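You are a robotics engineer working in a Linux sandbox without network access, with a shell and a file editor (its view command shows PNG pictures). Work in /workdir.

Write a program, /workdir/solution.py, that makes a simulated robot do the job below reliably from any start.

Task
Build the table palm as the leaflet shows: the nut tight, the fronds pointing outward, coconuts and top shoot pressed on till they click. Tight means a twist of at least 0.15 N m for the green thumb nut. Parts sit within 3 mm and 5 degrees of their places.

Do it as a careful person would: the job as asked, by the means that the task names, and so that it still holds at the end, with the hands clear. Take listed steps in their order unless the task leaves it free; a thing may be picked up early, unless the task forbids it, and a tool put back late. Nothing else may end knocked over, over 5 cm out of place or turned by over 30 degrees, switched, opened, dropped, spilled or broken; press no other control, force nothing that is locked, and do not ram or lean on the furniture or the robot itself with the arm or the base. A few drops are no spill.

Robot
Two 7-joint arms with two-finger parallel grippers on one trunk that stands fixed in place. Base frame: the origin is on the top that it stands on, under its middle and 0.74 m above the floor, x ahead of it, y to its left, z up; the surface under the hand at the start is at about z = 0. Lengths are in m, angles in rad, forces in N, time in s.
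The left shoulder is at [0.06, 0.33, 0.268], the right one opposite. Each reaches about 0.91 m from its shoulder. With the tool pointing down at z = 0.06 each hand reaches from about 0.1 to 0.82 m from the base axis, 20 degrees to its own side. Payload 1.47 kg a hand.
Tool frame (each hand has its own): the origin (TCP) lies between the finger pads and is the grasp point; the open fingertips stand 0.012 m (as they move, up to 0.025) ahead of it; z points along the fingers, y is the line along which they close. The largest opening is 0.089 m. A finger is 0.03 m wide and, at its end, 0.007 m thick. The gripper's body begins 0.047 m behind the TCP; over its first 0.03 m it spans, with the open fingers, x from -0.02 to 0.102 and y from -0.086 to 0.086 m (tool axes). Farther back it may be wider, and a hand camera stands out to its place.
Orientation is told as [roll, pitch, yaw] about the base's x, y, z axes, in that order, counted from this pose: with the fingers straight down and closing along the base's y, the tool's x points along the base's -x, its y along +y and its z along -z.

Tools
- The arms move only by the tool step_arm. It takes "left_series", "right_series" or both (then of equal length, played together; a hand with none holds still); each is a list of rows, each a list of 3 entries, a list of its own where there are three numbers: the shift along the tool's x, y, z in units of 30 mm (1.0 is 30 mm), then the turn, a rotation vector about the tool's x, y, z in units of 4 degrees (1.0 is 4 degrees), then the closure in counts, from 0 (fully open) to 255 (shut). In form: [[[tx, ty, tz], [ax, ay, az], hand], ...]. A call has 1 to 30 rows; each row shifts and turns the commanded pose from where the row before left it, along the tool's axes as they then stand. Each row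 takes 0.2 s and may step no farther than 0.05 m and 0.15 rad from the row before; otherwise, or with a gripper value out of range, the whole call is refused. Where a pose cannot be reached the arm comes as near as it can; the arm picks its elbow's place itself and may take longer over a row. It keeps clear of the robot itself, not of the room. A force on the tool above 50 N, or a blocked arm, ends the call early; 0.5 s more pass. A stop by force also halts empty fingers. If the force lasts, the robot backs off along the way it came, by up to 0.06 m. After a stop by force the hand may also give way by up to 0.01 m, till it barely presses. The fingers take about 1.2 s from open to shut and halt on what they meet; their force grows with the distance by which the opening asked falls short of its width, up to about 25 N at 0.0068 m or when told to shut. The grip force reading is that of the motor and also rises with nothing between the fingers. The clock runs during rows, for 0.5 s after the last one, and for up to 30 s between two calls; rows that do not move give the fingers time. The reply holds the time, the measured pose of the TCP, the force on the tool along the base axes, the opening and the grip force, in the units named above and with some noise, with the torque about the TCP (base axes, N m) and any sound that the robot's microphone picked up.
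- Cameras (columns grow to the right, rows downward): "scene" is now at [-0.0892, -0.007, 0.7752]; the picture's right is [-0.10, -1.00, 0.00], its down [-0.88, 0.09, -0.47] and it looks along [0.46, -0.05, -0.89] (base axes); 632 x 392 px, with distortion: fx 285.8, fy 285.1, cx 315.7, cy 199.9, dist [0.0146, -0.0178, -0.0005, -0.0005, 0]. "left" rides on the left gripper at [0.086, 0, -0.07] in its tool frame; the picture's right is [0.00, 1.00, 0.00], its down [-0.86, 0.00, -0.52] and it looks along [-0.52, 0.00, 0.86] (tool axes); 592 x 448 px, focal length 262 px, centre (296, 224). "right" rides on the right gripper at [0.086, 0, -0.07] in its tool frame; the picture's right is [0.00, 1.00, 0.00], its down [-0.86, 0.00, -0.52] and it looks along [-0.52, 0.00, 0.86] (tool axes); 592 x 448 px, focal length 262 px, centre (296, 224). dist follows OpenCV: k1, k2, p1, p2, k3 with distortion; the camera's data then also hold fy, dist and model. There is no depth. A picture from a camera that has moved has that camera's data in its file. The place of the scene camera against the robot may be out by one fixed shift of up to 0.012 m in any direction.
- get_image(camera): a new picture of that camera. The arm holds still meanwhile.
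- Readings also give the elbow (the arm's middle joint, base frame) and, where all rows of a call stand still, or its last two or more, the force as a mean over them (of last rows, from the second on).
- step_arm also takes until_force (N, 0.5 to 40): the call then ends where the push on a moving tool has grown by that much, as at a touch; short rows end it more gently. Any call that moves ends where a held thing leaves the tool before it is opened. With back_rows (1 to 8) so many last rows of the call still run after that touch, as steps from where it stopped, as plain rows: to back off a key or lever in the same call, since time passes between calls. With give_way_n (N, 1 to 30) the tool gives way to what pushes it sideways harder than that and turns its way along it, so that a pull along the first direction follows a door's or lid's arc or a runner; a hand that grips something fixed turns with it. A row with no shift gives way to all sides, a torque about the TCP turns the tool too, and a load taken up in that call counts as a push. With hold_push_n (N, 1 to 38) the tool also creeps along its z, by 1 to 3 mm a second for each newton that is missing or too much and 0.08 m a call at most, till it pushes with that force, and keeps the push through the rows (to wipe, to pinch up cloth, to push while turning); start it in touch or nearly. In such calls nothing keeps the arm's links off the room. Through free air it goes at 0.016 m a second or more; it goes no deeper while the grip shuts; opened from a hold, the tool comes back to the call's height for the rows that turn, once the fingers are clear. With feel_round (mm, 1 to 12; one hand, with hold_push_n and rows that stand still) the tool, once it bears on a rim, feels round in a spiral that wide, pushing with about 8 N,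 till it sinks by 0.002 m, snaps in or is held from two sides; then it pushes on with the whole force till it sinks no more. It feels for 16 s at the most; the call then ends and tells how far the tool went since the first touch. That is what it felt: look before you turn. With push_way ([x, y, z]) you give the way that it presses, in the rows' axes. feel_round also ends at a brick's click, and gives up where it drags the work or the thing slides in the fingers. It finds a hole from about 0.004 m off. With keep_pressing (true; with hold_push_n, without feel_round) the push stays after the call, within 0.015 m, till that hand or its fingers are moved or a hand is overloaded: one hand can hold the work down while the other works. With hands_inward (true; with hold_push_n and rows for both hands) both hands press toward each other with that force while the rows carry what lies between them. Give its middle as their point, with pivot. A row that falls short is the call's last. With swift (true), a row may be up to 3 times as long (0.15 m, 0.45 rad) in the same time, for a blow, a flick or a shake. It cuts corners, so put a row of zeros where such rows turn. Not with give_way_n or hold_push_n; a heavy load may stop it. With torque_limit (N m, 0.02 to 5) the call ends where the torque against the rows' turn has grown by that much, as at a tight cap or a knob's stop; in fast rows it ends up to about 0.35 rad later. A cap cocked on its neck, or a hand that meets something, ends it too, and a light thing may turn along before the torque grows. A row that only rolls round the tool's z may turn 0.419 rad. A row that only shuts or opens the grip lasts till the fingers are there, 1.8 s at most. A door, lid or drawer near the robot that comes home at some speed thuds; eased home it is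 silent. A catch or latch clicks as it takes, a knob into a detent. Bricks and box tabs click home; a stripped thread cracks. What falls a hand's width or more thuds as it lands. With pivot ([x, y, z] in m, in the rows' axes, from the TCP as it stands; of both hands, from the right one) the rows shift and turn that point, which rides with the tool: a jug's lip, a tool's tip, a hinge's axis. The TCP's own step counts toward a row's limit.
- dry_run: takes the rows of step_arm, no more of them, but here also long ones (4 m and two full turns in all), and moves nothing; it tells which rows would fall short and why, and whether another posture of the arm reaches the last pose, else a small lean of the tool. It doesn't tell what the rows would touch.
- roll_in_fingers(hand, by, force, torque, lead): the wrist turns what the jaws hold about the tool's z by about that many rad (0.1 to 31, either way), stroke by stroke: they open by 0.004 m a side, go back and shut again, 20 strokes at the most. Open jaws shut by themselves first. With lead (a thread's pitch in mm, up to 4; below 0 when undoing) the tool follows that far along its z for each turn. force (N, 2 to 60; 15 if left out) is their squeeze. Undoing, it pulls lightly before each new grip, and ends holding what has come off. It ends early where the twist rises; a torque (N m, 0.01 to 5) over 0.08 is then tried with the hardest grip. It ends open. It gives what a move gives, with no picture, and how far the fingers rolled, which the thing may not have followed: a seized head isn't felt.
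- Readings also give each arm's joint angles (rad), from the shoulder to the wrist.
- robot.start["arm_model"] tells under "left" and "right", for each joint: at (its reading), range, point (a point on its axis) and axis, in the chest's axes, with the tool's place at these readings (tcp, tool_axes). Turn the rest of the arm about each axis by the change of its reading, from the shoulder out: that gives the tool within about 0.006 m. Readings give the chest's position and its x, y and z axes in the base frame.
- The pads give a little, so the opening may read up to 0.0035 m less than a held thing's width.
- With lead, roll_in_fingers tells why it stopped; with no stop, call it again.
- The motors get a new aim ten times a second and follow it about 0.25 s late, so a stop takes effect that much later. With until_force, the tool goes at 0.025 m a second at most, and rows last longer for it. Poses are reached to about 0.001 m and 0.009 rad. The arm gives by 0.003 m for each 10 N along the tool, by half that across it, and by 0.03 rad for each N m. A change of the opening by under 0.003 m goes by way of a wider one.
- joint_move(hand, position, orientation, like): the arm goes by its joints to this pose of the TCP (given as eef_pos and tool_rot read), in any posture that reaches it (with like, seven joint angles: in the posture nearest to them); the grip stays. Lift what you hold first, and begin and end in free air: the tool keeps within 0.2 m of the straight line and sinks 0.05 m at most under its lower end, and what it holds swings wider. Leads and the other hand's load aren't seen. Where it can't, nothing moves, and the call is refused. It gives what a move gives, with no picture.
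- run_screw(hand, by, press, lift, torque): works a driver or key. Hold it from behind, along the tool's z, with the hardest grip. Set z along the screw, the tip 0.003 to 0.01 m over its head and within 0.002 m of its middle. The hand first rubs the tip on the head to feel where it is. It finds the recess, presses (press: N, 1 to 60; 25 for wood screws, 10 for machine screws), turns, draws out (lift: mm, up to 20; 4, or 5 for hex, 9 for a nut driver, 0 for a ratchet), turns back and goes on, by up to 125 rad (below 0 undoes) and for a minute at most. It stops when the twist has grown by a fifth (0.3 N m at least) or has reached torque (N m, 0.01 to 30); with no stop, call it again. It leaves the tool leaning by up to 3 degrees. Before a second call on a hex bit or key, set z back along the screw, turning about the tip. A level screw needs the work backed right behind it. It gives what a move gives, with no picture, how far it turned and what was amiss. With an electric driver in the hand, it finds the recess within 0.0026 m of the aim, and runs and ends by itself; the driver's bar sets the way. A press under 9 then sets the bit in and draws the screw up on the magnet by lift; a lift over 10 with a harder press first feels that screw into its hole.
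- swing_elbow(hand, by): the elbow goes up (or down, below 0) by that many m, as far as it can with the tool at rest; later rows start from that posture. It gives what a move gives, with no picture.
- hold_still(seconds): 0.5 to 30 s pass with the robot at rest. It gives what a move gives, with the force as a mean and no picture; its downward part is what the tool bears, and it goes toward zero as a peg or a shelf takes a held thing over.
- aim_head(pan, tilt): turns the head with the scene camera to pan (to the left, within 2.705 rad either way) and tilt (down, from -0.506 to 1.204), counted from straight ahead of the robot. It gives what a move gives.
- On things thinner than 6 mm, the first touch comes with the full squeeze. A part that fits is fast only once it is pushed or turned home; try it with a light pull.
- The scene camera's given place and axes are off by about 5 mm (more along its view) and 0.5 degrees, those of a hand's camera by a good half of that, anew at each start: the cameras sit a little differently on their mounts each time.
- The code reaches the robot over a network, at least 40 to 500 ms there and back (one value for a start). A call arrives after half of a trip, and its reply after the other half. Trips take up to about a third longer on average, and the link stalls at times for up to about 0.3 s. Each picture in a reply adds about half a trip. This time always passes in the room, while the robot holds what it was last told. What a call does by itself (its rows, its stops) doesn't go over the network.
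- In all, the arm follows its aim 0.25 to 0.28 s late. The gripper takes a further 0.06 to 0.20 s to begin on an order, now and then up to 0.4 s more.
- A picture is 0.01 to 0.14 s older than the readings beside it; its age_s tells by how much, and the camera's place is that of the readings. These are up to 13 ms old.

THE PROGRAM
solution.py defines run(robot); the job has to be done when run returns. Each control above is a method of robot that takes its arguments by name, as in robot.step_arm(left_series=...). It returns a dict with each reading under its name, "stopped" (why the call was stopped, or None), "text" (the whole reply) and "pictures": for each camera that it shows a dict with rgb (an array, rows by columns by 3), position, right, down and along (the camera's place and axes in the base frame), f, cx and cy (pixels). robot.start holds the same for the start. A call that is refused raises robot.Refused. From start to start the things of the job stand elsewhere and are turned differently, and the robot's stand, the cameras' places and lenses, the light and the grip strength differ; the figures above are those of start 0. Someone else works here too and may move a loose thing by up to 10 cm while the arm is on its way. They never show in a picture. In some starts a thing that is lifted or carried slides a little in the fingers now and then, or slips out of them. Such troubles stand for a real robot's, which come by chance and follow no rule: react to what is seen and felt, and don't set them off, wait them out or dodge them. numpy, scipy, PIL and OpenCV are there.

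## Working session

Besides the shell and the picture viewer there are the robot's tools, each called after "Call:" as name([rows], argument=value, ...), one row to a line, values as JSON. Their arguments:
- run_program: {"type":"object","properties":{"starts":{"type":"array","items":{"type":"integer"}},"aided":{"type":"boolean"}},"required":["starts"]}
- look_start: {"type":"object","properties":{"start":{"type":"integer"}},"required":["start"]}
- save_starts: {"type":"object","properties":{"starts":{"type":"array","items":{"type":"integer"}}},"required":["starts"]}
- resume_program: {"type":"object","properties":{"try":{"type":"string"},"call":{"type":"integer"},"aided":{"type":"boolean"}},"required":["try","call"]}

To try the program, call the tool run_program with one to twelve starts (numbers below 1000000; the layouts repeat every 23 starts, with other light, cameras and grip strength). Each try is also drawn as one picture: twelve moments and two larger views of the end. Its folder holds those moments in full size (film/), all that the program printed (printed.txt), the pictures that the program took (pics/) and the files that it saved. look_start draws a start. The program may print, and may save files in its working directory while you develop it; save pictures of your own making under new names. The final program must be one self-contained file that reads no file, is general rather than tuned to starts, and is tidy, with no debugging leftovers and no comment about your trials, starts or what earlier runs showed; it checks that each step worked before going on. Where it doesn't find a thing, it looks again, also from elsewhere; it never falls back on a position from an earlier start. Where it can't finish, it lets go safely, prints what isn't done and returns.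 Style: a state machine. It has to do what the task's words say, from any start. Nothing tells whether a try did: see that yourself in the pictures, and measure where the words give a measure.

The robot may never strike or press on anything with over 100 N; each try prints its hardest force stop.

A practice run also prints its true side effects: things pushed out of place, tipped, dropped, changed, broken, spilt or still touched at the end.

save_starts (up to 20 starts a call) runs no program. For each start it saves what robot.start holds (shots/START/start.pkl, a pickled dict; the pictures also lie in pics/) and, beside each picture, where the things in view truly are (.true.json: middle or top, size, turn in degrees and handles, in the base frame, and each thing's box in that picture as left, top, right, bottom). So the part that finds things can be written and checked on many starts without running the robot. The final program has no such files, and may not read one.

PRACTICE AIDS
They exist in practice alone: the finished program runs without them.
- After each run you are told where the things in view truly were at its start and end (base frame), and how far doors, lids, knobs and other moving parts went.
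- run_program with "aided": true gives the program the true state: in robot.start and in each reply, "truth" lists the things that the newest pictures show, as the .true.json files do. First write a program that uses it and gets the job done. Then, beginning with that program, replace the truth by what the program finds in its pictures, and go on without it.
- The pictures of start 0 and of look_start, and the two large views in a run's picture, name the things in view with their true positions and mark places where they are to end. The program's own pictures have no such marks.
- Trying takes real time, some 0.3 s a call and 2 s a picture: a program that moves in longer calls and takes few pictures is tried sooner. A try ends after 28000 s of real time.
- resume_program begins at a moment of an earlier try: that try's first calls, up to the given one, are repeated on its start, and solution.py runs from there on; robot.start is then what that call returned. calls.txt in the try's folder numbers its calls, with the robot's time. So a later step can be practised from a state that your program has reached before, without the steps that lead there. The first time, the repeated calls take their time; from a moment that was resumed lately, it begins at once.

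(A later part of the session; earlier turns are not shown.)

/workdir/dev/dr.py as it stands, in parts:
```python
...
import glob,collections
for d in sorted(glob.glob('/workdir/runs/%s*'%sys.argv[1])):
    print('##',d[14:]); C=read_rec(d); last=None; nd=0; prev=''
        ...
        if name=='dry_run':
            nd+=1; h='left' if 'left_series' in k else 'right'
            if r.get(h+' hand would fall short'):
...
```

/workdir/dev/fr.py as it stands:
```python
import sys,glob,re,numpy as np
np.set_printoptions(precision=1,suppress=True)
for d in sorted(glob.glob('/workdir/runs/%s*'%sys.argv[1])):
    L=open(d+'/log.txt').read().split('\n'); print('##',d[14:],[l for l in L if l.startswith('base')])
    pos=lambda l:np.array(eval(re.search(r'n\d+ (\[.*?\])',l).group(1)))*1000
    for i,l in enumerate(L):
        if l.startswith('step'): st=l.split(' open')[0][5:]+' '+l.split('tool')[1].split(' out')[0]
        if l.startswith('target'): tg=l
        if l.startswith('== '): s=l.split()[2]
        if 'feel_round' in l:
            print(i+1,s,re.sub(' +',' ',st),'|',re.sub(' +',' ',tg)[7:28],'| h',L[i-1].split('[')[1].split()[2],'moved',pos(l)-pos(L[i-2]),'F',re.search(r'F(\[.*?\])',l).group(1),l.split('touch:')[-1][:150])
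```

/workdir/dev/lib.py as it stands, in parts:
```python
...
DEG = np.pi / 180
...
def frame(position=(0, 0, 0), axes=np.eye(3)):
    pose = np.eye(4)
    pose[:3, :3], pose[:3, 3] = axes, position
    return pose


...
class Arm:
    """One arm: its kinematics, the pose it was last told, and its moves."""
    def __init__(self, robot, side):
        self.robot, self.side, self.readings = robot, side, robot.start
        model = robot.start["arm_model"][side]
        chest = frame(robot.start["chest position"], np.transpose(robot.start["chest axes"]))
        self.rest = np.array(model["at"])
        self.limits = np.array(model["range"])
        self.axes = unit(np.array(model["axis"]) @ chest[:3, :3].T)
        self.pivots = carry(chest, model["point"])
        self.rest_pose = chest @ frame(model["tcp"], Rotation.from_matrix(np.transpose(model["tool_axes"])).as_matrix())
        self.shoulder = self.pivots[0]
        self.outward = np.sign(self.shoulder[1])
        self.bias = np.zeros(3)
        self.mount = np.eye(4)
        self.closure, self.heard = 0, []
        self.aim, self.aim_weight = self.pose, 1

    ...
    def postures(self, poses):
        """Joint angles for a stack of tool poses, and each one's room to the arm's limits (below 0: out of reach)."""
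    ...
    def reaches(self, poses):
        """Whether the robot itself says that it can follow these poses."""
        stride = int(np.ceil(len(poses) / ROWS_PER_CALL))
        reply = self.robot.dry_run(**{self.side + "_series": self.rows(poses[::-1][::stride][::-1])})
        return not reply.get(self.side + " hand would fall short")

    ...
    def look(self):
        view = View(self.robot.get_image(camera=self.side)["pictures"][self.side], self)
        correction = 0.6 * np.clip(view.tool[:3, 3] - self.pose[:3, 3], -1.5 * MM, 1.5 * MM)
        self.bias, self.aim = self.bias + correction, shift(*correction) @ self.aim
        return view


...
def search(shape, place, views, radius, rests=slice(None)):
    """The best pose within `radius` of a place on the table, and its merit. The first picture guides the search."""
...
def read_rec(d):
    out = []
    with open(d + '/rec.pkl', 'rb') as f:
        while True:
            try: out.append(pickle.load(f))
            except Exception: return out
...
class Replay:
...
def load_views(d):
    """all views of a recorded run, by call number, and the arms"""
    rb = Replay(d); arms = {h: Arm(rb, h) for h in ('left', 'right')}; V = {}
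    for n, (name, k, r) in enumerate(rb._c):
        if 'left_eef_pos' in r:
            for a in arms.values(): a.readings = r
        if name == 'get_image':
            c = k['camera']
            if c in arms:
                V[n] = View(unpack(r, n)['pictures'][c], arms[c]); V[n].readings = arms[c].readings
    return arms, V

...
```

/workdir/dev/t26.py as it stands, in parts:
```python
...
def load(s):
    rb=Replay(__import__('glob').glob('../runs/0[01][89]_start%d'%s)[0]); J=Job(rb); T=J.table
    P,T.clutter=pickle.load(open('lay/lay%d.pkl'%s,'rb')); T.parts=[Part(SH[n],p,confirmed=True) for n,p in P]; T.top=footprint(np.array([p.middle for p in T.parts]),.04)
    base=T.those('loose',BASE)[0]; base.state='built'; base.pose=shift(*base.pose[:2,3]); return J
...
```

```bash
cd /workdir/dev; export OMP_NUM_THREADS=1 OPENBLAS_NUM_THREADS=1; python3 sm.py 020 'frond|shoot' | cut -c1-420; python3 fr.py 020 | cut -c1-260
```

```text
## 020_start46
L646 c542 fro | take:l 1.3 a-32/10 g6.2 h.65/.67(-0.5 -0.6 1.1°) | mount:l 1.1 a-32/10 h.28/.26(-0.1 0.2 -0.1°) s12. FR s0.9 V0.27[0.6 0.2 -1. -0.9 -0.2 -0.7]
L689 c575 fro | take:r 1.3 a-32/10 g6.1 h.76/.75(-0.1 -0.4 -0°) | mount:r 0.3 a-32/10 h.83/.48(-4.9 -4.8 11.3°) !!'the part did not go in') | put down:r 4.0 a-32/10 h.96/1.01(1.7 -0.6 -2.3°)
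L731 c608 fro | take:r 5.5 c165/9 !!'no way there')
L742 c620 fro | take:r 7.5 c150/0 !!'no way there')
L753 c629 fro | take:r 2.9 b0/0 g8.8 h.33/.35(-0.1 0.1 -0.5°) | mount:r 0.7 b0/0 h.39/.36(-0 0.2 0.5°) s0.3 s-0.9 V0.30[0. 0.9 -2.8 -0.1 0.8 -0.2]
L792 c656 fro | take:r 2.9 b0/0 g8.7 h.35/.34(-0.2 0.1 -0.9°) | mount:r 0.6 b0/0 h.34/.35(0.5 0.7 1°) s1.8 s-1.1 V0.29[-0.3 0.1 -2.7 0.8 0.6 -0.6]
L832 c685 fro | take:l 2.3 a-32/10 g6.1 h.90/.85(-0.1 0.1 1.6°) | mount:l 0.7 a-32/10 h.60/.36(-1.5 2.2 0.5°) s13.5 FR s1.1 V0.53[-0.2 -0.5 -1.7 -0.7 -1.9 0.2]
L872 c713 fro | take:l 3.1 b0/0 g8.8 h.29/.28(0.2 0.4 -0.4°) | mount:l 1.0 b0/0 h.34/.32(-0.4 0.4 -0.7°) s0.2 s-0.1 V0.26[0.2 -0.2 -2.3 -0.1 0.1 -0.2]
L915 c751 fro | take:r 8.4 c-150/0 !!'no way there')
L926 c761 fro | take:r 9.0 c-180/0 g6.0 h.36/.31(1 0.6 -0.3°) | hand over:l 4.2 a-32/10 h.30/.27(-0.3 0.2 1°) meet 0.22 [-0.2 -0.7 0.4 1. -0.8 -0.4] g6.1 h.61/.61(0.5 -1.1 -0.3°) | mount:l 0.7 a-32/10 h.45/.43(-0.1 0.8 -0.4°) s10.5 FR s0.3 V0.47[-0. -0.3 -3. 0.8 -1.7 -1.5]
L988 c811 top | take:l 0.0 a0/0 g18.5 h.51/.53(-1 1.4 2.3°) | mount:l 0.0 a0/0 h.49/.52(-0.2 -0.5 1.4°) ♪snap s0.3 V0.51[0. -0.8 0.6 -1.1 -0.6 -1. ] <inspect> V0.58[-1.1 -0.8 -2.6 -0.9 -3.9 0.5] V0.61[1.1 -1.5 -2.9 3.9 0.8 0.4] V0.47[-0.8 0.6 -2.6 -4. -0.6 0.5] V0.54[0. -1.9 -2.7 4. -2.3 0.2] V0.36[1.5 -0.3 -2.5 1.3 2.5 0.4] V0.55[0.5 0.9 -2.8 -3.4 2.8 0.1] V0.38[-0. -0.6 0.9 -0.3 0.1 0.2]
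## 020_start50
L638 c517 fro | take:l 2.8 b0/0 g8.2 h.37/.33(-0 -0.1 -0.7°) | mount:l 0.8 b0/0 h.27/.34(-0 -0 -0.1°) s0.3 s0. V0.23[0.6 -0.4 -2.9 0.5 1.4 0.3]
L677 c544 fro | take:l 1.4 a32/-10 g5.9 h.50/.54(-0.1 -1.4 -0.6°) | mount:l 0.3 a32/-10 h.53/.53(0.2 0.3 0.3°) s-0.7 s-0.7 V0.58[0.5 0.2 -3. 0.1 1. 0.1]
L717 c572 fro | take:l 1.5 a-32/10 g5.9 h.51/.54(-0.3 -0.4 1.4°) | mount:l 1.1 a-32/10 h.51/.23(-3.9 0.1 10.2°) s15.7 FR !!'the part did not go in') | put down:l 3.1 a-32/10 h.95/.78(-0.3 0.6 -0.4°) <seek>
L784 c653 fro | take:r 6.0 c165/0 g6.0 h.30/.34(0.2 -0.2 -0.8°) | hand over:l 4.7 a-32/10 h.25/.26(0 0.1 1.4°) meet 0.47 [1.1 -0.9 1.6 0.5 -0.2 0.4] g6.0 h.68/.69(-1.7 -0.4 2.9°) | mount:l 1.4 a-32/10 ♪thud, thud SLIP !!'stopped on the way') <seek>
L849 c732 fro | take:r 5.5 c-180/0 g5.8 h.32/.00(5 -6 -0°) | hand over:l 4.2 a32/-10 h.40/.39(2.7 6.3 -1.3°) meet 0.18 [-0.3 -0.2 -2.7 0.2 -0.8 0.3] g6.2 !!'no way there') | mount:l 2.8 a32/-10 h.42/.12(4 -6.3 -11.4°) s17.1 FR !!'the part did not go in') | put down:l 2.1 a32/-10 h.36/.38(-0.6 -1.7 -2.1°)
L920 c789 fro | take:l 2.9 b0/0 g8.9 h.69/.64(-0.4 -1.2 1.5°) | mount:l 0.8 b0/0 h.30/.31(-0.1 0.4 0.1°) s11.7 FR s-0.7 V0.44[-1. -0.2 -1.1 -1.3 -1.7 -0.1]
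L961 c825 fro | take:r 3.0 a-32/10 g6.0 h.80/.85(-0.3 -1.6 1.4°) | mount:r 1.5 a-32/10 h.62/.58(-2.9 -0 11.2°) s14.3 FR s5.9 s5.6 !!'the part did not go in') | put down:r 5.4 a-32/10 h.95/.88(0.6 -1.1 -0.6°)
L1016 c864 fro | take:l 1.5 a-32/10 g6.5 h.33/.40(-0.1 -0.4 0.9°) | mount:l 0.4 a-32/10 h.34/.23(1.1 -1 1.1°) s-0.5 s-0.5 V0.25[-0.3 0.6 -0.3 -0.5 -1.4 0.9]
L1058 c895 fro | take:r 4.3 b10/0 g10.7 h.83/.84(0.5 -0.4 1.3°) | mount:r 1.0 b10/0 h.71/.68(0 -0.9 -0.4°) s8.3 FR s-4.1 ♪thud V0.13[-0.1 -0.8 -0. -0.2 1.1 0.4] V0.11[-0.5 -1. 0.8 -0.1 0.1 -1.5] <seek>
L1120 c969 fro | take:r 5.5 c-180/0 g5.9 h.28/.32(-0.1 -0 -0.8°) | hand over:l 4.2 a-32/10 h.33/.27(1.7 -0 -0.9°) meet 0.48 [0.6 -1.4 2.6 -2.7 -1.9 0.1] g6.1 h.56/.59(0.1 -0.5 0.3°) | mount:l 0.7 a-32/10 h.47/.46(-0.8 0.9 1.5°) s11.6 FR s-0.4 V0.49[0.6 -0.7 -2.9 -3. 0.5 -0.7]
L1184 c1043 fro | take:l 5.1 b10/0 g10.0 h.45/.35(-0.7 0.4 1.1°) | mount:l 1.5 b10/0 h.81/.77(0 -1 2.2°) s0.9 s0.8 V0.44[-1.1 0.5 -1.4 1.6 -0.5 -0.5]
L1224 c1072 top | take:l 0.0 a0/0 g18.4 h.49/.48(-0.8 1.4 4.3°) | mount:l 0.0 a0/0 h.42/.43(-0.2 1 2.8°) s6.7 FR ♪snap V0.38[0.9 -0.3 0.9 -0.2 -1.6 -1.4] <inspect> V0.53[-0.8 -1.7 -4.6 3.4 -1.5 0. ] V0.58[-0.6 -1. -3. 3.2 -1.6 -0.2] V0.34[1.1 -0.4 -3.2 0. 2.3 -1. ] V0.36[0.5 -0.8 -4.3 2.5 1.7 0.2] V0.41[0.8 -1.3 -2.9 1.6 1.1 -0.3] V0.28[-1.6 1.3 -3. -1.1 -2.7 -1. ] V0.39[-1.4 0.8 -2.5 -2. -3.2 -0.5] V0.50[-1.9 0.5 -4
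L1295 c1154 fro | take:l 4.0 b0/0 g9.1 h.23/.30(0.6 0.6 0.8°) ♪thud | mount:l 0.7 b0/0 SLIP !!'stopped on the way') V0.04[-0.1 0.3 -0.7 -0.2 -0.2 -0.4] V0.07[0.5 0.5 -0.5 -0.2 0.4 -0.4] <seek>
L1339 c1204 fro | take:l 7.7 d0/0 g9.4 h.53/.53(0.9 2.4 -2.7°) | hand over:r 6.1 c15/0 h.47/.28(-1.5 2.2 2.4°) meet 0.30 [0. -0.4 -0.3 -2.4 0.5 0.1] g7.8 h.28/.20(0.2 0.7 0.5°) | put down:r 4.1 c15/0 h.47/.33(0.1 0.6 1°) <seek>
L1414 c1292 fro | take:r 8.0 c165/0 g6.0 h.29/.36(0 -0 -0.9°) | hand over:l 6.7 a-32/10 h.25/.23(0.2 0.5 0.3°) meet 0.21 [-1.1 -1. 1. -0.4 0.3 -0.1] g6.0 h.18/.19(-0.8 -0.2 -0.6°) | put down:l 4.0 a-32/10 h.17/.19(0.3 0.4 0.7°)
L1467 c1340 fro | take:l 3.0 b0/0 g9.0 h.28/.23(0.3 0.1 0°) | mount:l 0.9 b0/0 h.28/.25(0.4 -0.1 -0.3°) s6.4 s-0.5 V0.27[-0.6 0.3 -2.7 -1.1 -0. -0.3] <inspect> V0.37[-0.7 -1.4 -3.9 2.5 0.3 -0.2] V0.42[0.3 -1.6 -1.8 1.7 -1.3 0.4] V0.56[1.5 0.4 -5. -1.4 3.5 -0.1] V0.56[1.5 0.5 -2. -0.3 2.8 0. ] V0.36[1.4 -1.7 -2.4 -0.6 0.6 -0.5] V0.35[-2. 0.6 -4.1 -2.5 -2.9 -0.3] V0.44[-1.7 0.3 -2.7 -2.1 -3.3 -0.3] V0.49[-1.8 -0.1 -4.4
L1540 c1423 fro | take:l 3.4 b0/0 g8.4 h.31/.35(-0.5 1.2 0°) | mount:l 1.5 b0/0 h.35/.31(-0.6 0.4 0.5°) s1.9 s1.3 s0.8 V0.35[-0.2 0.3 -1.4 -0.3 -0.8 -0.6]
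L1581 c1451 fro | take:l 3.1 b0/0 g9.5 h.29/.30(-0.3 -0.2 0.2°) | mount:l 0.9 b0/0 h.26/.28(0.9 1.2 1.9°) s11.4 FR s-2.5 V0.20[0.9 0.1 -2.3 -0.4 -0.3 0.5] <inspect> V0.36[-1.5 -1.3 -3.2 1.8 -0.5 -0.7] V0.43[-0.4 -0.9 -1.4 1.1 -1.7 -0. ] V0.54[2.4 -0.6 -5. -1.5 3.2 -1. ] V0.57[1.9 0.1 -2.3 0.2 3.3 0.1] V0.36[1. -2.3 -2.6 -0.3 0.9 -1.1] V0.55[0.1 -0.7 -2.3 3.5 2.2 -0.9] V0.44[-0.5 1.9 -4.1 -3.1 -3. -0.8] V0.52[-0.8 1.5
## 020_start60
L854 c837 fro | take:l 1.1 a-32/10 g6.0 h.56/.61(-0.2 -0.7 1.8°) | mount:l 0.9 a-32/10 h.51/.40(-4 5.8 -0.9°) s14.7 FR !!'the part did not go in') | put down:l 4.1 a-32/10 h.61/.61(0.6 -0.8 1.8°)
L907 c877 fro | take:l 1.1 a-32/10 g6.0 h.86/.80(-0.1 -1 1.3°) | mount:l 0.8 a-32/10 h.56/.52(-1.4 1.3 1.2°) s3.1 s1.9 s2. V0.51[-0.5 0.6 -1.4 -0.2 -1.4 -0.4]
L948 c905 fro | take:l 1.2 a-32/10 g6.0 h.94/.88(-0.7 -0.6 2°) | mount:l 0.7 a-32/10 h.40/.32(-0.5 -0.1 0.3°) s1.5 s1.5 s1.4 V0.27[0.7 0.1 0.9 0.3 -0.2 0.5]
L989 c933 fro | take:l 1.3 a-32/10 g6.0 h.51/.54(0.4 -1.5 0.8°) SLIP !!'the part did not come up' <seek>
L1034 c995 fro | take:r 1.3 a-32/10 !!'no way there')
L1045 c1004 fro | take:r 3.0 a32/-10 g6.0 h.59/.59(0.2 0.2 -0.2°) | mount:r 1.3 a32/-10 h.57/.52(0 0.2 -0.4°) s0.6 s-0.2 V0.54[-0.4 0.5 -2.6 -1.2 -1.3 0.2]
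L1084 c1039 fro | take:r 3.7 b0/0 g9.8 h.70/.75(0.2 -0.5 0.9°) | mount:r 1.0 b0/0 h.45/.48(0.1 -0.9 0°) s10.5 FR s-2. V0.50[0.2 -0.6 -3.6 2.2 -1.4 0.5] V0.48[-0.5 -1.2 -3.3 1. -3.2 -0.3]
L1130 c1079 fro | take:l 2.4 a32/-10 g6.0 h.51/.54(-0.3 0.2 0.6°) | mount:l 1.2 a32/-10 h.54/.53(-0 -0.1 -0.3°) s1.4 s1.4 s1.4 V0.51[-0.5 -0.4 -1.8 0.7 -0.4 -0.2] <survey>
L1197 c1167 fro | take:l 7.1 c165/0 !!'the grip failed')
L1214 c1180 fro | take:l 8.0 c-180/0 g6.0 h.30/.00(4.2 6.8 -6.4°) | hand over:r 4.6 a-32/10 h.34/.26(-0.9 0.3 1.6°) meet 0.52 [1.6 1.5 0.1 -0.9 1.1 0.1] g0.0 !!'the grip failed') | hand over:r 6.2 a32/-10 h.42/.38(-1.3 0.4 1.7°) meet 0.23 [-0.9 -0.1 -1.5 -0.7 -1.2 -1. ] g0.0 !!'the grip failed') | put down:l 1.0 c-180/0 h.36/.31(-0.4 0.2 0.9°)
L1291 c1252 fro | take:l 11.2 c-180/0 g5.8 h.22/.00(3.9 0.4 13.4°) | hand over:r 8.5 a-32/10 h.40/.16(-5.6 0.7 14°) meet 0.13 [-0.7 0. -1.5 -1.8 -1.1 -0. ] g6.1 !!'no way there') | mount:r 4.7 a-32/10 !!'no way there') | put down:r 1.0 a-32/10 h.53/.50(0.2 -0.8 -1.3°) !!'something is in the way') | put down:r 1.0 a-32/10 h.53/.60(0.1 -0.5 -2.7°) !!'something is in the way') | put down:r 1.0 a-32/10 h.47/.55(0.3 -0.3 
L1438 c1472 fro | take:l 5.6 c-180/0 g5.7 h.00/.00(-0 0 0°) | hand over:r 4.3 a-32/10 h.00/.00(-0 0 0°) meet 0.54 [-0.7 1. -0.5 -0.5 -0. -0.1] g6.1 !!'no way there') | mount:r 2.5 a-32/10 !!'no way there') | put down:r 1.0 a-32/10 h.80/.82(0.9 -1.4 0°)
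L1499 c1527 fro | take:l 2.9 b0/0 !!'no way there')
L1510 c1537 fro | take:l 4.4 a32/-10 !!'no way there') !!'no way there') !!'no way there') !!'no way there')
## 020_start78
L658 c547 fro | take:l 0.9 a32/-10 g5.8 h.54/.53(-0.1 -0.3 -0.9°) | mount:l 0.4 a32/-10 h.55/.55(-0.1 0.1 -0.3°) s12.6 FR s0.3 V0.19[-0.4 -0.8 -0.9 -0.1 0.1 1.1]
L701 c579 fro | take:r 1.2 a-32/10 g6.1 h.67/.70(-0 -0.3 1.5°) | mount:r 0.6 a-32/10 h.48/.45(0.2 -0.7 -0.1°) s11.2 FR !!'the part did not go in') | mount:r 2.9 a-32/10 h.47/.44(-3.3 5.2 11.5°) s11.7 FR !!'the part did not go in') | put down:r 1.0 a-32/10 h.79/.75(0.4 -1.5 0.9°)
L768 c623 fro | take:r 0.9 a-32/10 g5.6 h.65/.68(-0.6 -0.7 1.4°) | mount:r 0.6 a-32/10 h.50/.48(-0.6 0.4 0.6°) s12.1 FR !!'the part did not go in') | mount:r 3.0 a-32/10 h.42/.35(-0.2 0.8 0.8°) s11.7 FR !!'the part did not go in') | put down:r 1.3 a-32/10 h.73/.72(0.3 -1.1 0.7°)
L834 c670 fro | take:r 2.0 a-32/10 !!'the grip failed')
L851 c685 fro | take:r 2.0 a-32/10 g6.2 h.69/.72(-0.4 -1.1 0.5°) | mount:r 1.3 a-32/10 h.57/.45(-0.2 -1 1.2°) s11.3 FR !!'the part did not go in') | mount:r 2.7 a-32/10 h.61/.46(-4.5 -4.8 11.6°) s16.7 FR !!'the part did not go in') | put down:r 1.0 a-32/10 h.87/.86(1.8 -0.3 -3.1°)
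L920 c734 fro | take:l 2.9 b0/0 g8.7 h.30/.34(-0.5 0.4 -0.8°) | mount:l 0.7 b0/0 h.23/.27(-0.1 0.6 0.2°) s12.1 FR s-2.6 ♪thud V0.02[-0.2 0.8 0.1 0.1 -0.3 -1.2] V0.06[0. -1.5 0.9 -0.7 1. -0.6] <seek>
L977 c799 fro | take:l 6.7 c150/-9 g6.1 h.36/.30(0.4 1 -0.6°) | hand over:r 5.0 a-32/10 h.20/.23(-0.7 -0 -0.7°) meet 0.35 [-0.8 -1. 0.1 0.1 0.5 -0.4] g6.0 h.85/.80(-0.9 -0.4 2.2°) | mount:r 0.7 a-32/10 h.59/.42(-3.9 -0.6 -11.2°) !!'the part did not go in') | mount:r 2.3 a-32/10 h.54/.56(-2.9 5.4 10.9°) !!'the part did not go in') | put down:r 1.9 a-32/10 h.83/.64(3.3 -4.4 11.1°)
L1060 c869 fro | take:l 2.9 b0/0 g8.4 h.34/.30(0.4 0.4 -0.2°) | mount:l 1.3 b0/0 !!'stopped on the way') | mount:l 2.9 b0/0 h.35/.32(-0 0.2 0.1°) !!'the part did not go in') | put down:l 1.0 b0/0 h.34/.32(-0.1 0.5 -0.2°)
L1109 c904 fro | take:l 1.8 a-32/10 g6.2 h.68/.69(0.7 -0.3 0.3°) | mount:l 0.8 a-32/10 h.59/.61(-0.6 -0.9 1.6°) s13. FR !!'the part did not go in') | mount:l 2.4 a-32/10 h.39/.33(-1.3 -0.5 1.9°) s14.2 FR !!'the part did not go in') | put down:l 1.0 a-32/10 h.64/.64(0.6 -0.5 0.4°)
L1178 c951 fro | take:r 2.7 b0/0 g8.9 h.30/.30(-0.7 -0.5 -1°) | mount:r 0.5 b0/0 h.35/.33(0.3 0.7 0.4°) s10.8 FR s-3.4 ♪thud V0.08[0.2 -0.2 -1. -0.1 -0.1 3.5] V0.04[0.7 -0.4 0.6 0.8 -1.7 1.3] <seek>
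L1232 c1002 fro | take:l 3.0 b0/0 g9.3 h.53/.44(0.3 -1.2 1.4°) | mount:l 0.4 b0/0 h.79/.78(-0.1 -0.2 0.3°) s12.3 FR s-3.9 ♪thud V0.08[-0.2 0.7 0.9 -0.2 0.4 0.7] V0.10[-0.2 -0.2 0.9 -0.8 1.1 0.1]
## 020_start46 ['base [ 0.3199 -0.0305] 0.4580355843769854']
300 small mount:r 0.6 a-31/6 [ 45. -31. -0.] | 0.43 [-1.5 0.1 -0. 0. | h 81.9 moved [ -0.4   2.9 -80.1] F [-0.5, 1.3, 0.4]  [-0.0008, 0.0027, -0.0797]']
340 collar mount:r 0.0 a0/-7 [45. 0. 0.] | 0.54 [-2.6 -0.5 -0. 0 | h 65.7 moved [ -0.7   1.3 -66.3] F [-0.8, 1.1, 0.6]  [-0.001, 0.0009, -0.0656]']
671 frond mount:l 1.1 a-32/10 [-76. -32. 0.] | 0.60 [-0.2 0.1 0. -0. | h 12. moved [ -0.7   1.1 -11.1] F [-0.1, 0.0, 1.6]  [-0.0007, 0.0013, -0.0109]']
857 frond mount:l 0.7 a-32/10 [-16. -32. 0.] | 0.38 [ 0.1 0.1 0. 0.  | h 13.5 moved [ -3.5   1.1 -12.3] F [0.0, 2.6, -0.1]  [-0.0024, 0.0005, -0.0112]']
973 frond mount:l 0.7 a-32/10 [ 44. -32. 0.] | 0.18 [ 0.1 -0.2 0. 0. | h 10.5 moved [ -1.5  -2.2 -10.2] F [0.7, 0.8, 1.4]  [-0.0017, -0.0025, -0.0102]']
## 020_start50 ['base [0.488  0.2479] 0.5801868757979249']
210 medium mount:r 0.6 a-31/6 [-60. -31. -0.] | 0.48 [ 0.7 -1.6 -0. - | h 113.4 moved [  0.2  -1.7 -79.3] F [-0.9, -0.6, -0.4]  [0.0, -0.0023, -0.0796]']
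429 coconut mount:l 3.0 a0/0 [46. 0. 0.] | 0.51 [ 0.6 1.1 -0. -0 | h 5.5 moved [-2.2  3.1 -6.4] F [-0.8, -0.7, 0.8]  [-0.0025, 0.0028, -0.0061]', 'heard: snap']
467 coconut mount:l 0.8 a-10/0 [-89. -10. 0.] | 0.34 [-0.3 0.3 -0. -0 | h 6.2 moved [-0.6  2.7 -7.5] F [-0.1, 0.1, 1.7]  [-0.002, 0.0032, -0.0077]', 'heard: snap']
742 frond mount:l 1.1 a-32/10 [-39. -32. -0.] | 0.48 [ 0.2 -0.8 0. -0 | h 15.7 moved [ 2.1  0.8 -8.2] F [-0.1, 0.4, 1.6]  [0.0021, 0.0011, -0.008]']
897 frond mount:l 2.8 a32/-10 [-99. 32. 0.] | 0.69 [-0.3 -1.6 0. 0. | h 17.1 moved [ 1.1 -1.2 -4.3] F [-3.8, 0.6, 7.4]  [0.0007, -0.0014, -0.0038]']
945 frond mount:l 0.8 b0/0 [-39. 0. 0.] | 0.70 [ 0.5 -0.9 0. -0 | h 11.7 moved [ -1.7   2.2 -12.5] F [0.6, 0.5, 0.9]  [-0.0021, 0.0019, -0.0119]']
986 frond mount:r 1.5 a-32/10 [-99. -32. -0.] | 0.26 [-0.3 -0.8 -0. - | h 14.3 moved [-0.7 -4.5 -8.5] F [0.9, 1.5, 1.0]  [-0.0009, -0.0044, -0.0084]']
1083 frond mount:r 1.0 b10/0 [81. 10. 0.] | 0.65 [ 0.4 -0.4 -0. 0 | h 8.3 moved [  1.1  -5.8 -12.5] F [0.2, -0.9, 0.8]  [-0.0007, -0.0045, -0.0088]']
1168 frond mount:l 0.7 a-32/10 [-99. -32. -0.] | 0.35 [-0.2 -0.7 0. -0 | h 11.6 moved [ -0.9  -3.9 -12. ] F [-0.5, -0.5, 1.2]  [-0.0009, -0.004, -0.0121]']
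1249 top mount:l 0.0 a0/0 [-15. -0. -0.] | 0.31 [ 0.9 -0.4 0. 0. | h 6.7 moved [-1.  -0.5 -7.3] F [-1.1, 0.9, 1.1]  [-0.0012, -0.0003, -0.0063]', 'heard: snap']
1606 frond mount:l 0.9 b0/0 [81. -0. 0.] | 0.51 [-0.1 1.2 -0. 0. | h 11.4 moved [ -0.9  -1.5 -13.9] F [-1.0, -2.6, 0.1]  [-0.0008, -0.0012, -0.0014]', 'hardest press of base, trunk or arm so far: 40 N', 'stops so far: 1']
## 020_start60 ['base [0.3201 0.1703] 0.5323284690763679']
568 coconut mount:l 0.5 a0/0 [-0. -0. -0.] | 0.63 [ 0.6 0.7 -0. 0. | h 5.9 moved [-1.2  2.3 -7.5] F [-0.6, 0.0, 0.2]  [-0.0018, 0.0028, -0.007]', 'heard: snap']
879 frond mount:l 0.9 a-32/10 [-10. -32. -0.] | 0.65 [ 0.2 -0.1 0. -0 | h 14.7 moved [ 1.2  0.4 -0.4] F [-2.4, 2.2, 9.1]  [0.0013, -0.0003, -0.0002]']
1109 frond mount:r 1.0 b0/0 [50. -0. 0.] | 0.49 [ 0.3 -0.5 -0. - | h 10.5 moved [ -0.1   0.3 -12.7] F [-1.1, -1.5, 0.5]  [0.0003, -0.001, -0.0129]']
## 020_start78 ['base [ 0.32   -0.0295] 0.5598846445013518']
85 large mount:r 0.3 a-37/6 [ 45. -37. 0.] | 0.53 [ 1. -0.6 -0. -0 | h 160.6 moved [ -0.6  -0.5 -79.6] F [3.2, -1.2, -0.6]   #98 184.7 step_arm {'hold_push_n': 10, 'feel_round': 4} r n3 [0.3228, -0.0262, 0.1359] F[3.2, -1.2, -0.6] M[-0.05, -0.04, 0.01] g0.0502
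127 large mount:r 1.0 a-35/6 [ 45. -35. -0.] | 0.61 [ 0.8 -0.5 -0. - | h 144.5 moved [ -0.5   0.2 -79.9] F [0.0, 0.1, -1.2]  [-0.0006, -0.0002, -0.0798]']
365 collar mount:r 0.0 a0/0 [45. -0. -0.] | 0.58 [ 0.4 -1. -0. 0. | h 65.5 moved [  0.5  -0.6 -64.8] F [4.6, 2.7, -0.9]  [0.0004, -0.0008, 0.0007]']
408 coconut mount:r 0.5 a0/0 [35. 0. 0.] | 0.65 [ 0.7 -0.1 -0. - | h 5.2 moved [ 1.8  0.2 -6.4] F [-0.8, 0.1, 1.2]  [0.0008, -0.0007, -0.006]', 'heard: snap']
571 nut mount:r 0.0 a0/0 [45. -0. 0.] | 0.36 [ 0.1 -1.3 -0. 0 | h 9.9 moved [ 1.1 -0.4 -3.8] F [3.9, -2.1, 6.3]  [0.0009, -0.0006, -0.0035]']
683 frond mount:l 0.4 a32/-10 [-73. 32. 0.] | 0.70 [ 0. 0.5 0. -0.  | h 12.6 moved [  3.3 -10.5 -12.2] F [-4.3, 6.9, 9.4]  [0.0034, -0.0106, -0.0004]']
726 frond mount:r 0.6 a-32/10 [167. -32. 0.] | 0.05 [-0.3 -0.2 -0. 0 | h 11.2 moved [ 0.6 -0.9  0.1] F [2.0, 0.7, 7.7]  [0.0002, -0.0015, 0.0]']
745 frond mount:r 2.9 a-32/10 [-73. -32. 0.] | 0.04 [-0.3 -0.9 -0. 0 | h 11.7 moved [ 1.4 -1.3  0.2] F [0.4, -0.4, 8.1]  [0.0007, -0.0015, -0.0001]']
793 frond mount:r 0.6 a-32/10 [ 47. -32. -0.] | 0.05 [ 0.1 -0.1 0. 0. | h 12.1 moved [ 1.  -0.6 -0.4] F [-0.2, 0.5, 8.2]  [0.001, -0.0007, -0.0002]']
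811 frond mount:r 3.0 a-32/10 [-13. -32. -0.] | 0.05 [ 0.5 -1.5 -0. - | h 11.7 moved [ 0.4  0.  -0.1] F [-0.8, 1.2, 8.2]  [0.0004, 0.0, -0.0001]']
877 frond mount:r 1.3 a-32/10 [-13. -32. -0.] | 0.06 [-0.2 -0.1 -0. 0 | h 11.3 moved [ 1.1  0.3 -0.2] F [-1.4, 1.3, 7.8]  [0.0008, 0.0002, -0.0001]']
895 frond mount:r 2.7 a-32/10 [167. -32. -0.] | 0.05 [-0. -0.5 0. -0. | h 16.7 moved [ 0.4  0.2 -0.5] F [-0.3, -2.1, 7.8]  [0.0002, 0.0002, -0.0004]']
945 frond mount:l 0.7 b0/0 [-13. 0. 0.] | 0.06 [-0.2 -0.6 0. -0 | h 12.1 moved [  5.   -1.1 -14.6] F [-0.5, 0.0, 1.0]  [0.0036, 0.0, -0.0137]']
1134 frond mount:l 0.8 a-32/10 [-73. -32. 0.] | 0.07 [-0.7 -0.8 -0. 0 | h 13. moved [ 0.4 -0.5 -0.4] F [0.9, 0.6, 5.2]  [0.0003, -0.0004, -0.0003]', 'stops so far: 1, the hardest at 50 N']
1152 frond mount:l 2.4 a-32/10 [-13. -32. -0.] | 0.06 [-0. -0.4 0. 0.  | h 14.2 moved [ 0.7 -0.8 -0.5] F [0.5, 1.4, 7.4]  [0.0006, -0.0009, -0.0005]', 'stops so far: 1, the hardest at 50 N']
1203 frond mount:r 0.5 b0/0 [47. -0. 0.] | 0.08 [ 0.9 -0.5 -0. 0 | h 10.8 moved [  4.2   3.5 -15. ] F [0.7, -0.6, 1.0]  [0.0036, 0.0028, -0.014]', 'stops so far: 1, the hardest at 50 N']
1257 frond mount:l 0.4 b0/0 [-73. -0. -0.] | 0.09 [-0.4 -0.9 0. 0. | h 12.3 moved [ -0.8   6.  -16.2] F [0.4, -1.0, 1.0]  [-0.0015, 0.0056, -0.0157]', 'stops so far: 1, the hardest at 50 N']
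```

```bash
cd /workdir/dev; ls ../runs/020_start50; ls ../runs/020_start50/film; cat ../runs/020_start50/printed.txt; ls ../start0 ../start0/pics
```

```text
calls.txt
ck100.pkl
ck1001.pkl
ck1007.pkl
ck1014.pkl
ck1055.pkl
ck1060.pkl
ck1066.pkl
ck1082.pkl
ck1087.pkl
ck1093.pkl
ck1148.pkl
ck116.pkl
ck1164.pkl
ck1180.pkl
ck1198.pkl
ck121.pkl
ck1214.pkl
ck1236.pkl
ck1245.pkl
ck1255.pkl
ck1282.pkl
ck129.pkl
ck1302.pkl
ck1324.pkl
ck1334.pkl
ck1350.pkl
ck1355.pkl
ck1361.pkl
ck1417.pkl
ck1433.pkl
ck1438.pkl
ck1445.pkl
ck145.pkl
ck1461.pkl
ck1466.pkl
ck1473.pkl
ck150.pkl
ck157.pkl
ck176.pkl
ck181.pkl
ck189.pkl
ck208.pkl
ck213.pkl
ck220.pkl
ck236.pkl
ck241.pkl
ck248.pkl
ck264.pkl
ck269.pkl
ck284.pkl
ck300.pkl
ck305.pkl
ck310.pkl
ck326.pkl
ck332.pkl
ck337.pkl
ck343.pkl
ck359.pkl
ck364.pkl
ck370.pkl
ck391.pkl
ck396.pkl
ck415.pkl
ck434.pkl
ck439.pkl
ck440.pkl
ck511.pkl
ck527.pkl
ck532.pkl
ck538.pkl
ck555.pkl
ck560.pkl
ck566.pkl
ck582.pkl
ck587.pkl
ck591.pkl
ck60.pkl
ck600.pkl
ck615.pkl
ck644.pkl
ck664.pkl
ck687.pkl
ck693.pkl
ck72.pkl
ck723.pkl
ck742.pkl
ck764.pkl
ck770.pkl
ck774.pkl
ck783.pkl
ck799.pkl
ck804.pkl
ck811.pkl
ck835.pkl
ck840.pkl
ck846.pkl
ck855.pkl
ck874.pkl
ck88.pkl
ck880.pkl
ck886.pkl
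ck905.pkl
ck910.pkl
ck93.pkl
ck930.pkl
ck960.pkl
ck979.pkl
film
film.png
log.txt
pics
printed.txt
rec.pkl
show
solution.py
00_0s.png
01_69s.png
02_150s.png
03_241s.png
04_392s.png
05_604s.png
06_937s.png
07_1157s.png
08_1434s.png
09_1765s.png
10_2171s.png
11_2554s.png
The palm is built.
../start0:
pics

../start0/pics:
000_left.json
000_left.png
000_right.json
000_right.png
000_scene.json
000_scene.png
```

```bash
cd /workdir/dev; export OMP_NUM_THREADS=1 OPENBLAS_NUM_THREADS=1; cat > dr2.py <<'E'
from lib import *
import glob,collections
out=[]
for d in sorted(glob.glob('/workdir/runs/%s*'%sys.argv[1])):
    C=read_rec(d); last=C[0][2]
    for n,(name,k,r) in enumerate(C):
        if name=='dry_run':
            h='left' if 'left_series' in k else 'right'
            out.append((d[14:],n,h,k[h+'_series'],{a:b for a,b in last.items() if a not in('pictures','text','arm_model')},{a:b for a,b in r.items() if a!='pictures'}))
        elif 'left_eef_pos' in r: last=r
pickle.dump(out,open('dry_%s.pkl'%sys.argv[1],'wb'))
print(len(out)); c=collections.Counter()
for o in out:
    t=o[5].get(o[2]+' hand would fall short')
    if t: c[re.sub(r'-?[\d.]+','#',str(t))[:230]]+=1
for k,v in c.most_common(14): print(v,k)
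print([o for o in out if o[5].get(o[2]+' hand would fall short')][0][5])
E
python3 dr2.py 020; python3 dr2.py 019 | head -3; python3 - <<'E'
import pickle
s=pickle.load(open('/workdir/shots/0/start.pkl','rb'))
import numpy as np
np.set_printoptions(precision=3,suppress=True)
for k,v in s['arm_model']['left'].items(): print(k,np.array(v).round(3).tolist())
E
```

```text
1136
39 row # (row #: the arm would meet the other arm; short by # m and # rad; no clear posture reaches the last pose from here; it does with the tool turned by [#, #, #] rad about the base axes)
19 row #, # (row #: the arm would meet the other arm; short by # m and # rad; no clear posture reaches the last pose from here; it does with the tool turned by [#, #, #] rad about the base axes)
16 row #, #, #, #, #, #, #, # (row #: joint #, # at its end (# is at the shoulder); short by # m and # rad; another posture of the arm reaches the last pose)
12 row #, #, #, #, # (row #: the arm would meet the other arm; short by # m and # rad; no clear posture reaches the last pose from here; it does with the tool turned by [#, #, #] rad about the base axes)
11 row #, #, #, #, #, #, #, #, #, #, #, #, #, #, #, #, #, #, # (row #: the arm would meet the other arm; short by # m and # rad; no clear posture reaches the last pose from here; it does with the tool turned by [#, #, #] rad about th
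10 row #, #, #, #, #, #, #, #, #, #, #, #, #, #, #, #, # (row #: the arm would meet the other arm; short by # m and # rad; no clear posture reaches the last pose from here; it does with the tool turned by [#, #, #] rad about the base
10 row #, #, #, #, #, #, #, #, # (row #: joint #, # at its end (# is at the shoulder); short by # m and # rad; another posture of the arm reaches the last pose)
10 row #, # (row #: joint #, # at its end (# is at the shoulder); short by # m and # rad; another posture of the arm reaches the last pose)
8 row #, #, #, #, #, # (row #: the arm is stretched; short by # m and # rad; another posture of the arm reaches the last pose)
8 row # (row #: joint #, #, # at its end (# is at the shoulder); short by # m and # rad; another posture of the arm reaches the last pose)
8 row #, #, #, #, #, # (row #: joint #, # at its end (# is at the shoulder); short by # m and # rad; another posture of the arm reaches the last pose)
8 row #, #, #, # (row #: the arm would meet the other arm; short by # m and # rad; no clear posture reaches the last pose from here; it does with the tool turned by [#, #, #] rad about the base axes)
8 row #, #, #, #, #, #, # (row #: joint #, # at its end (# is at the shoulder); short by # m and # rad; another posture of the arm reaches the last pose)
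7 row # (row #: joint # at its end (# is at the shoulder); short by # m and # rad; another posture of the arm reaches the last pose)
{'stopped': None, 'text': 'left hand would fall short: row 17, 18, 19, 20, 21, 23 (row 17: the arm is stretched; short by 0.003 m and 0.087 rad; another posture of the arm reaches the last pose)', 'left hand would fall short': 'row 17, 18, 19, 20, 21, 23 (row 17: the arm is stretched; short by 0.003 m and 0.087 rad; another posture of the arm reaches the last pose)'}
0
at [0.47, -0.096, 0.04, 2.056, 0.004, 1.181, -2.633]
range [[-3.054, 3.054], [-2.025, 2.059], [-3.054, 3.054], [-0.052, 3.159], [-3.054, 3.054], [-1.658, 3.107], [-3.054, 3.054]]
point [[0.06, 0.33, 0.0], [0.06, 0.33, 0.0], [0.035, 0.343, 0.292], [0.081, 0.317, 0.297], [0.383, 0.148, 0.238], [0.383, 0.148, 0.238], [0.449, 0.111, 0.141]]
axis [[0.0, 0.0, -1.0], [0.453, 0.891, 0.0], [0.085, -0.043, -0.995], [0.488, 0.873, 0.004], [-0.808, 0.45, 0.38], [0.487, 0.873, 0.0], [0.0, -0.0, 1.0]]Traceback (most recent call last):
  File "/workdir/dev/dr2.py", line 17, in <module>
    print([o for o in out if o[5].get(o[2]+' hand would fall short')][0][5])
          ~~~~~~~~~~~~~~~~~~~~~~~~~~~~~~~~~~~~~~~~~~~~~~~~~~~~~~~~~~~^^^
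IndexError: list index out of range
Traceback (most recent call last):
  File "<stdin>", line 5, in <module>
numpy._core._exceptions._UFuncOutputCastingError: Cannot cast ufunc 'multiply' output from dtype('float64') to dtype('bool') with casting rule 'same_kind'
```

```bash
cd /workdir/dev; export OMP_NUM_THREADS=1 OPENBLAS_NUM_THREADS=1; cat > dr3.py <<'E'
from lib import *
np.set_printoptions(precision=2,suppress=True,linewidth=220)
O=pickle.load(open('dry_020.pkl','rb')); prev=None
import glob
A={}
for run,n,h,rows,last,r in O:
    t=r.get(h+' hand would fall short')
    if not t: continue
    if run not in A:
        rb=Replay('/workdir/runs/'+run); A[run]={s:Arm(rb,s) for s in('left','right')}
    a=A[run][h]; a.readings=last; P=[a.pose]
    for s,w,_ in rows: P.append(P[-1]@frame(np.array(s)*.03,Rotation.from_rotvec(np.array(w)*4*DEG).as_matrix()))
    k=int(re.search(r'\(row (\d+)',t).group(1)); why=re.search(r': (.*?);',t).group(1).replace('the arm ','').replace(' (1 is at the shoulder)','')
    key=(run,h,why[:8],tuple(P[-1][:3,3].round(2)))
    if key==prev: continue
    prev=key
    if 'other' in why or 'body' in why: continue
    J,room=a.postures(np.array([P[k],P[-1]]))
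    print(run[-2:],n,h[0],'q',a.joints,'row %d/%d'%(k,len(rows)),why,'| at',P[k][:3,3],'myq',J[0],'room',room,'to',P[-1][:3,3])
E
python3 dr3.py | awk '{k=$1" "$3" "$5" "$6; if(c[k]++<2) print}' | cut -c1-260
```

```text
46 384 l q [ 1.15  0.79  0.24  1.53 -0.09  0.5  -0.31] row 17/30 is stretched | at [ 0.19 -0.39  0.09] myq [1.38 1.32 0.   0.35 0.02 1.49 0.91] room [-1.    0.44] to [ 0.18 -0.42  0.09]
46 387 l q [ 1.15  0.79  0.24  1.53 -0.09  0.5  -0.31] row 9/17 is stretched | at [ 0.2  -0.39  0.09] myq [ 1.39  1.25  0.    0.48 -0.01  1.4   0.97] room [-1.    0.56] to [ 0.19 -0.43  0.09]
46 396 l q [1.17 0.97 0.23 1.04 0.23 0.93 2.  ] row 4/28 is stretched | at [ 0.2  -0.41  0.11] myq [1.29 1.32 0.   0.33 0.29 1.45 1.72] room [-1.    0.77] to [ 0.19 -0.42  0.09]
46 571 r q [ 0.96  0.73 -0.01  1.6   0.23  0.48 -0.49] row 12/22 is stretched | at [0.47 0.27 0.08] myq [ 1.    1.27  0.    0.45 -0.08  1.42 -1.39] room [-1.    0.65] to [0.48 0.29 0.09]
46 743 r q [ 3.06 -0.83 -1.58  1.66 -0.6   1.78  0.7 ] row 1/17 joint 1 at its end | at [0.28 0.06 0.24] myq [1.05 0.22 0.   1.68 0.02 1.6  0.06] room [1.23 1.  ] to [0.12 0.13 0.1 ]
46 745 r q [ 3.06 -0.83 -1.58  1.66 -0.6   1.78  0.7 ] row 2/15 joint 1 at its end | at [0.26 0.07 0.24] myq [1.03 0.21 0.   1.7  0.13 1.58 0.34] room [1.25 0.88] to [0.1  0.14 0.1 ]
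46 758 r q [ 3.05 -0.78 -1.75  2.39 -0.83  0.51  2.72] row 4/13 joint 1 at its end | at [0.11 0.14 0.1 ] myq [1.31 0.19 0.   2.24 0.64 0.79 1.16] room [0.92 1.29] to [0.1  0.13 0.1 ]
50 406 r q [-1.33 -0.77  1.97  1.59  0.87  0.96 -0.38] row 11/22 is stretched | at [0.47 0.23 0.23] myq [0.93 1.   0.   0.52 0.04 1.63 1.14] room [-1.    0.54] to [0.48 0.25 0.24]
50 411 r q [-1.83 -1.06  1.93  0.92  1.39  1.55  1.73] row 2/18 is stretched | at [0.49 0.26 0.24] myq [0.8  1.15 0.   0.32 0.43 1.63 1.69] room [-1.   0.7] to [0.49 0.25 0.24]
50 761 r q [ 1.34 -1.17 -0.56  2.81  1.99 -0.21 -2.47] row 27/27 joint 5, 6, 7 at its end | at [ 0.2 -0.7  0.4] myq [-1.22 -0.25  0.    1.81  0.    1.58 -0.  ] room [1.35 1.35] to [ 0.2 -0.7  0.4]
50 762 r q [ 1.34 -1.17 -0.56  2.81  1.99 -0.21 -2.47] row 13/18 joint 6, 7 at its end | at [ 0.42 -0.54  0.37] myq [-0.52 -0.2   0.    1.84  0.    1.5  -0.15] room [1.32 1.35] to [ 0.2 -0.7  0.4]
50 921 r q [ 1.27  0.74 -0.72  1.05  0.41  1.57 -0.59] row 7/19 is stretched | at [0.47 0.16 0.25] myq [0.84 0.97 0.   0.49 0.08 1.88 0.37] room [-1.    0.67] to [0.47 0.17 0.26]
50 926 r q [ 1.03  0.71 -0.54  1.08  0.78  1.52  1.35] row 2/16 is stretched | at [0.47 0.17 0.25] myq [0.72 1.19 0.   0.13 0.41 2.   1.17] room [-1.    0.75] to [0.48 0.17 0.26]
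50 1015 l q [ 1.19  0.9  -1.41  1.5  -2.8  -1.3   1.29] row 5/15 joint 5, 6 at its end | at [0.6  0.33 0.24] myq [ 0.09  0.26  0.    1.67 -0.24  1.27 -1.24] room [1.22 0.59] to [0.76 0.51 0.07]
50 1016 l q [ 1.19  0.9  -1.41  1.5  -2.8  -1.3   1.29] row 20/24 is stretched | at [0.66 0.48 0.07] myq [-0.3   0.63  0.    1.66  0.3   0.78 -1.35] room [1.21 0.59] to [0.76 0.51 0.07]
50 1045 l q [-0.16  0.91  0.18  1.09 -0.62  0.98 -1.85] row 4/18 is stretched | at [0.8  0.44 0.13] myq [-0.07  1.41  0.    0.08 -0.23  1.58 -1.83] room [-1.    0.08] to [0.83 0.44 0.08]
60 150 r q [ 0.64  1.05  0.79  1.29 -0.07  1.07  1.45] row 6/24 is stretched | at [0.25 0.26 0.07] myq [1.1  1.43 0.   0.23 0.38 1.95 0.72] room [-1.    0.59] to [0.32 0.18 0.23]
60 1245 l q [ 2.9  -0.57 -1.96  2.3  -0.34  0.52  0.6 ] row 7/8 joint 1 at its end | at [ 0.24 -0.08  0.1 ] myq [1.08 0.38 0.   1.91 0.16 1.2  0.2 ] room [1.24 1.31] to [ 0.24 -0.08  0.1 ]
60 1282 l q [ 1.9  -0.98 -0.66  2.26  2.23 -0.87 -2.67] row 24/24 joint 5, 6, 7 at its end | at [0.19 0.7  0.4 ] myq [-1.22 -0.25  0.    1.8  -0.    1.59  0.  ] room [1.35 1.35] to [0.19 0.7  0.4 ]
60 1283 l q [ 1.9  -0.98 -0.66  2.26  2.23 -0.87 -2.67] row 4/16 joint 6, 7 at its end | at [0.41 0.1  0.38] myq [ 0.59 -0.18  0.    1.79 -0.    1.53 -0.36] room [1.34 1.35] to [0.19 0.7  0.4 ]
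60 1372 l q [ 1.02  0.61  0.23  1.64  3.06 -0.97 -2.3 ] row 14/22 joint 6, 7 at its end | at [ 0.24 -0.08  0.09] myq [ 1.26  0.29  0.    2.07 -0.24  1.03 -0.6 ] room [1.09 0.88] to [ 0.25 -0.09  0.09]
60 1384 l q [ 0.54  0.36  0.64  2.05  2.96 -0.4  -0.21] row 12/13 joint 5, 6 at its end | at [ 0.19 -0.15  0.21] myq [ 1.43  0.31  0.    1.69 -0.27  1.41  2.41] room [0.54 0.57] to [ 0.19 -0.15  0.22]
60 1385 l q [ 0.54  0.36  0.64  2.05  2.96 -0.4  -0.21] row 16/16 joint 6 at its end | at [ 0.19 -0.15  0.22] myq [ 1.47  0.34  0.    1.63 -0.32  1.48  2.39] room [0.57 0.57] to [ 0.19 -0.15  0.22]
60 1400 l q [ 0.7   0.59  0.94  1.52  2.56 -1.44 -0.58] row 4/8 joint 5, 6 at its end | at [ 0.13 -0.13  0.29] myq [ 1.62  0.2   0.    1.65 -0.37  1.62  2.29] room [0.67 0.61] to [ 0.03 -0.18  0.34]
60 1413 l q [ 0.98  0.73  0.98  1.47  2.13 -1.49 -1.03] row 18/28 joint 7 at its end | at [ 0.31 -0.1   0.19] myq [ 0.88 -0.03  0.    2.33  0.94  0.7  -1.71] room [0.83 0.52] to [ 0.38 -0.06  0.18]
60 1414 l q [ 0.98  0.73  0.98  1.47  2.13 -1.49 -1.03] row 11/18 joint 6, 7 at its end | at [ 0.28 -0.03  0.19] myq [ 1.02 -0.12  0.    2.28 -0.    0.98 -1.01] room [0.88 0.52] to [ 0.38 -0.06  0.18]
60 1443 l q [ 0.2   1.17  1.26  1.6   2.4  -1.44 -1.98] row 13/13 joint 6, 7 at its end | at [0.28 0.01 0.09] myq [ 1.16  0.15  0.    2.3  -0.42  1.01 -0.66] room [0.86 0.86] to [0.28 0.01 0.09]
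60 1449 l q [ 0.2   1.17  1.26  1.6   2.4  -1.44 -1.98] row 13/22 joint 6, 7 at its end | at [0.28 0.   0.09] myq [ 1.17  0.15  0.    2.3  -0.43  0.99 -0.68] room [0.86 0.6 ] to [0.28 0.   0.09]
60 1502 l q [-1.28  1.55  2.49  2.85  1.54 -0.8  -2.19] row 27/27 joint 5, 6, 7 at its end | at [0.19 0.71 0.4 ] myq [-1.23 -0.24  0.    1.8   0.    1.59 -0.01] room [1.35 1.35] to [0.19 0.71 0.4 ]
60 1503 l q [-1.28  1.55  2.49  2.85  1.54 -0.8  -2.19] row 13/18 joint 6, 7 at its end | at [0.42 0.54 0.38] myq [-0.53 -0.2   0.    1.82  0.    1.51 -0.16] room [1.34 1.35] to [0.19 0.71 0.4 ]
60 1506 r q [ 2.19 -1.6  -1.39  2.02 -0.36  1.12 -1.21] row 16/22 joint 1 at its end | at [0.36 0.11 0.23] myq [ 1.02  0.27  0.    1.66 -0.12  1.3  -0.9 ] room [1.21 0.7 ] to [0.33 0.15 0.23]
60 1529 l q [ 0.49  1.01  0.93  1.36  2.77 -1.24 -1.8 ] row 19/20 joint 6, 7 at its end | at [ 0.26 -0.05  0.08] myq [ 1.15  0.18  0.    2.26 -0.22  0.83 -0.79] room [0.9  0.89] to [ 0.26 -0.05  0.08]
60 1539 l q [ 0.83  1.15  0.95  1.19  2.26 -1.65 -3.06] row 9/10 joint 6, 7 at its end | at [ 0.26 -0.05  0.1 ] myq [ 1.02  0.02  0.    2.49  0.49  0.53 -1.45] room [0.67 0.66] to [ 0.26 -0.05  0.1 ]
60 1542 l q [ 0.83  1.15  0.95  1.19  2.26 -1.65 -3.06] row 16/17 joint 6, 7 at its end | at [0.25 0.69 0.38] myq [-1.1  -0.22  0.    1.84  0.01  1.55 -0.05] room [1.32 1.35] to [0.19 0.71 0.4 ]
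78 403 l q [ 1.14  1.04  0.33  0.9  -0.28  1.32  0.14] row 5/19 is stretched | at [ 0.25 -0.34  0.08] myq [1.26 1.38 0.   0.24 0.1  1.67 0.55] room [-1.    0.69] to [ 0.25 -0.37  0.08]
78 409 l q [0.97 0.96 0.38 1.16 0.11 0.87 1.94] row 6/19 is stretched | at [ 0.25 -0.36  0.08] myq [1.2  1.36 0.   0.31 0.29 1.54 1.35] room [-1.    0.39] to [ 0.26 -0.35  0.08]
78 681 r q [ 0.71  0.79  0.3   1.51 -0.46  0.55  0.41] row 12/26 is stretched | at [0.49 0.26 0.08] myq [ 0.94  1.35  0.    0.32  0.    1.48 -1.  ] room [-1.    0.51] to [0.52 0.29 0.09]
78 801 l q [ 1.58  0.8  -0.92  1.62  0.79  1.1   1.26] row 12/19 is stretched | at [ 0.47 -0.13  0.16] myq [ 0.85  1.1   0.    0.53 -0.01  1.9  -0.74] room [-1.    0.69] to [ 0.49 -0.12  0.08]
78 812 l q [ 1.49  1.14 -0.92  1.14  0.29  1.35 -2.08] row 4/20 is stretched | at [ 0.48 -0.11  0.19] myq [ 0.99  1.28  0.    0.21 -0.44  2.16 -1.78] room [-1.  1.] to [0.39 0.02 0.36]
```

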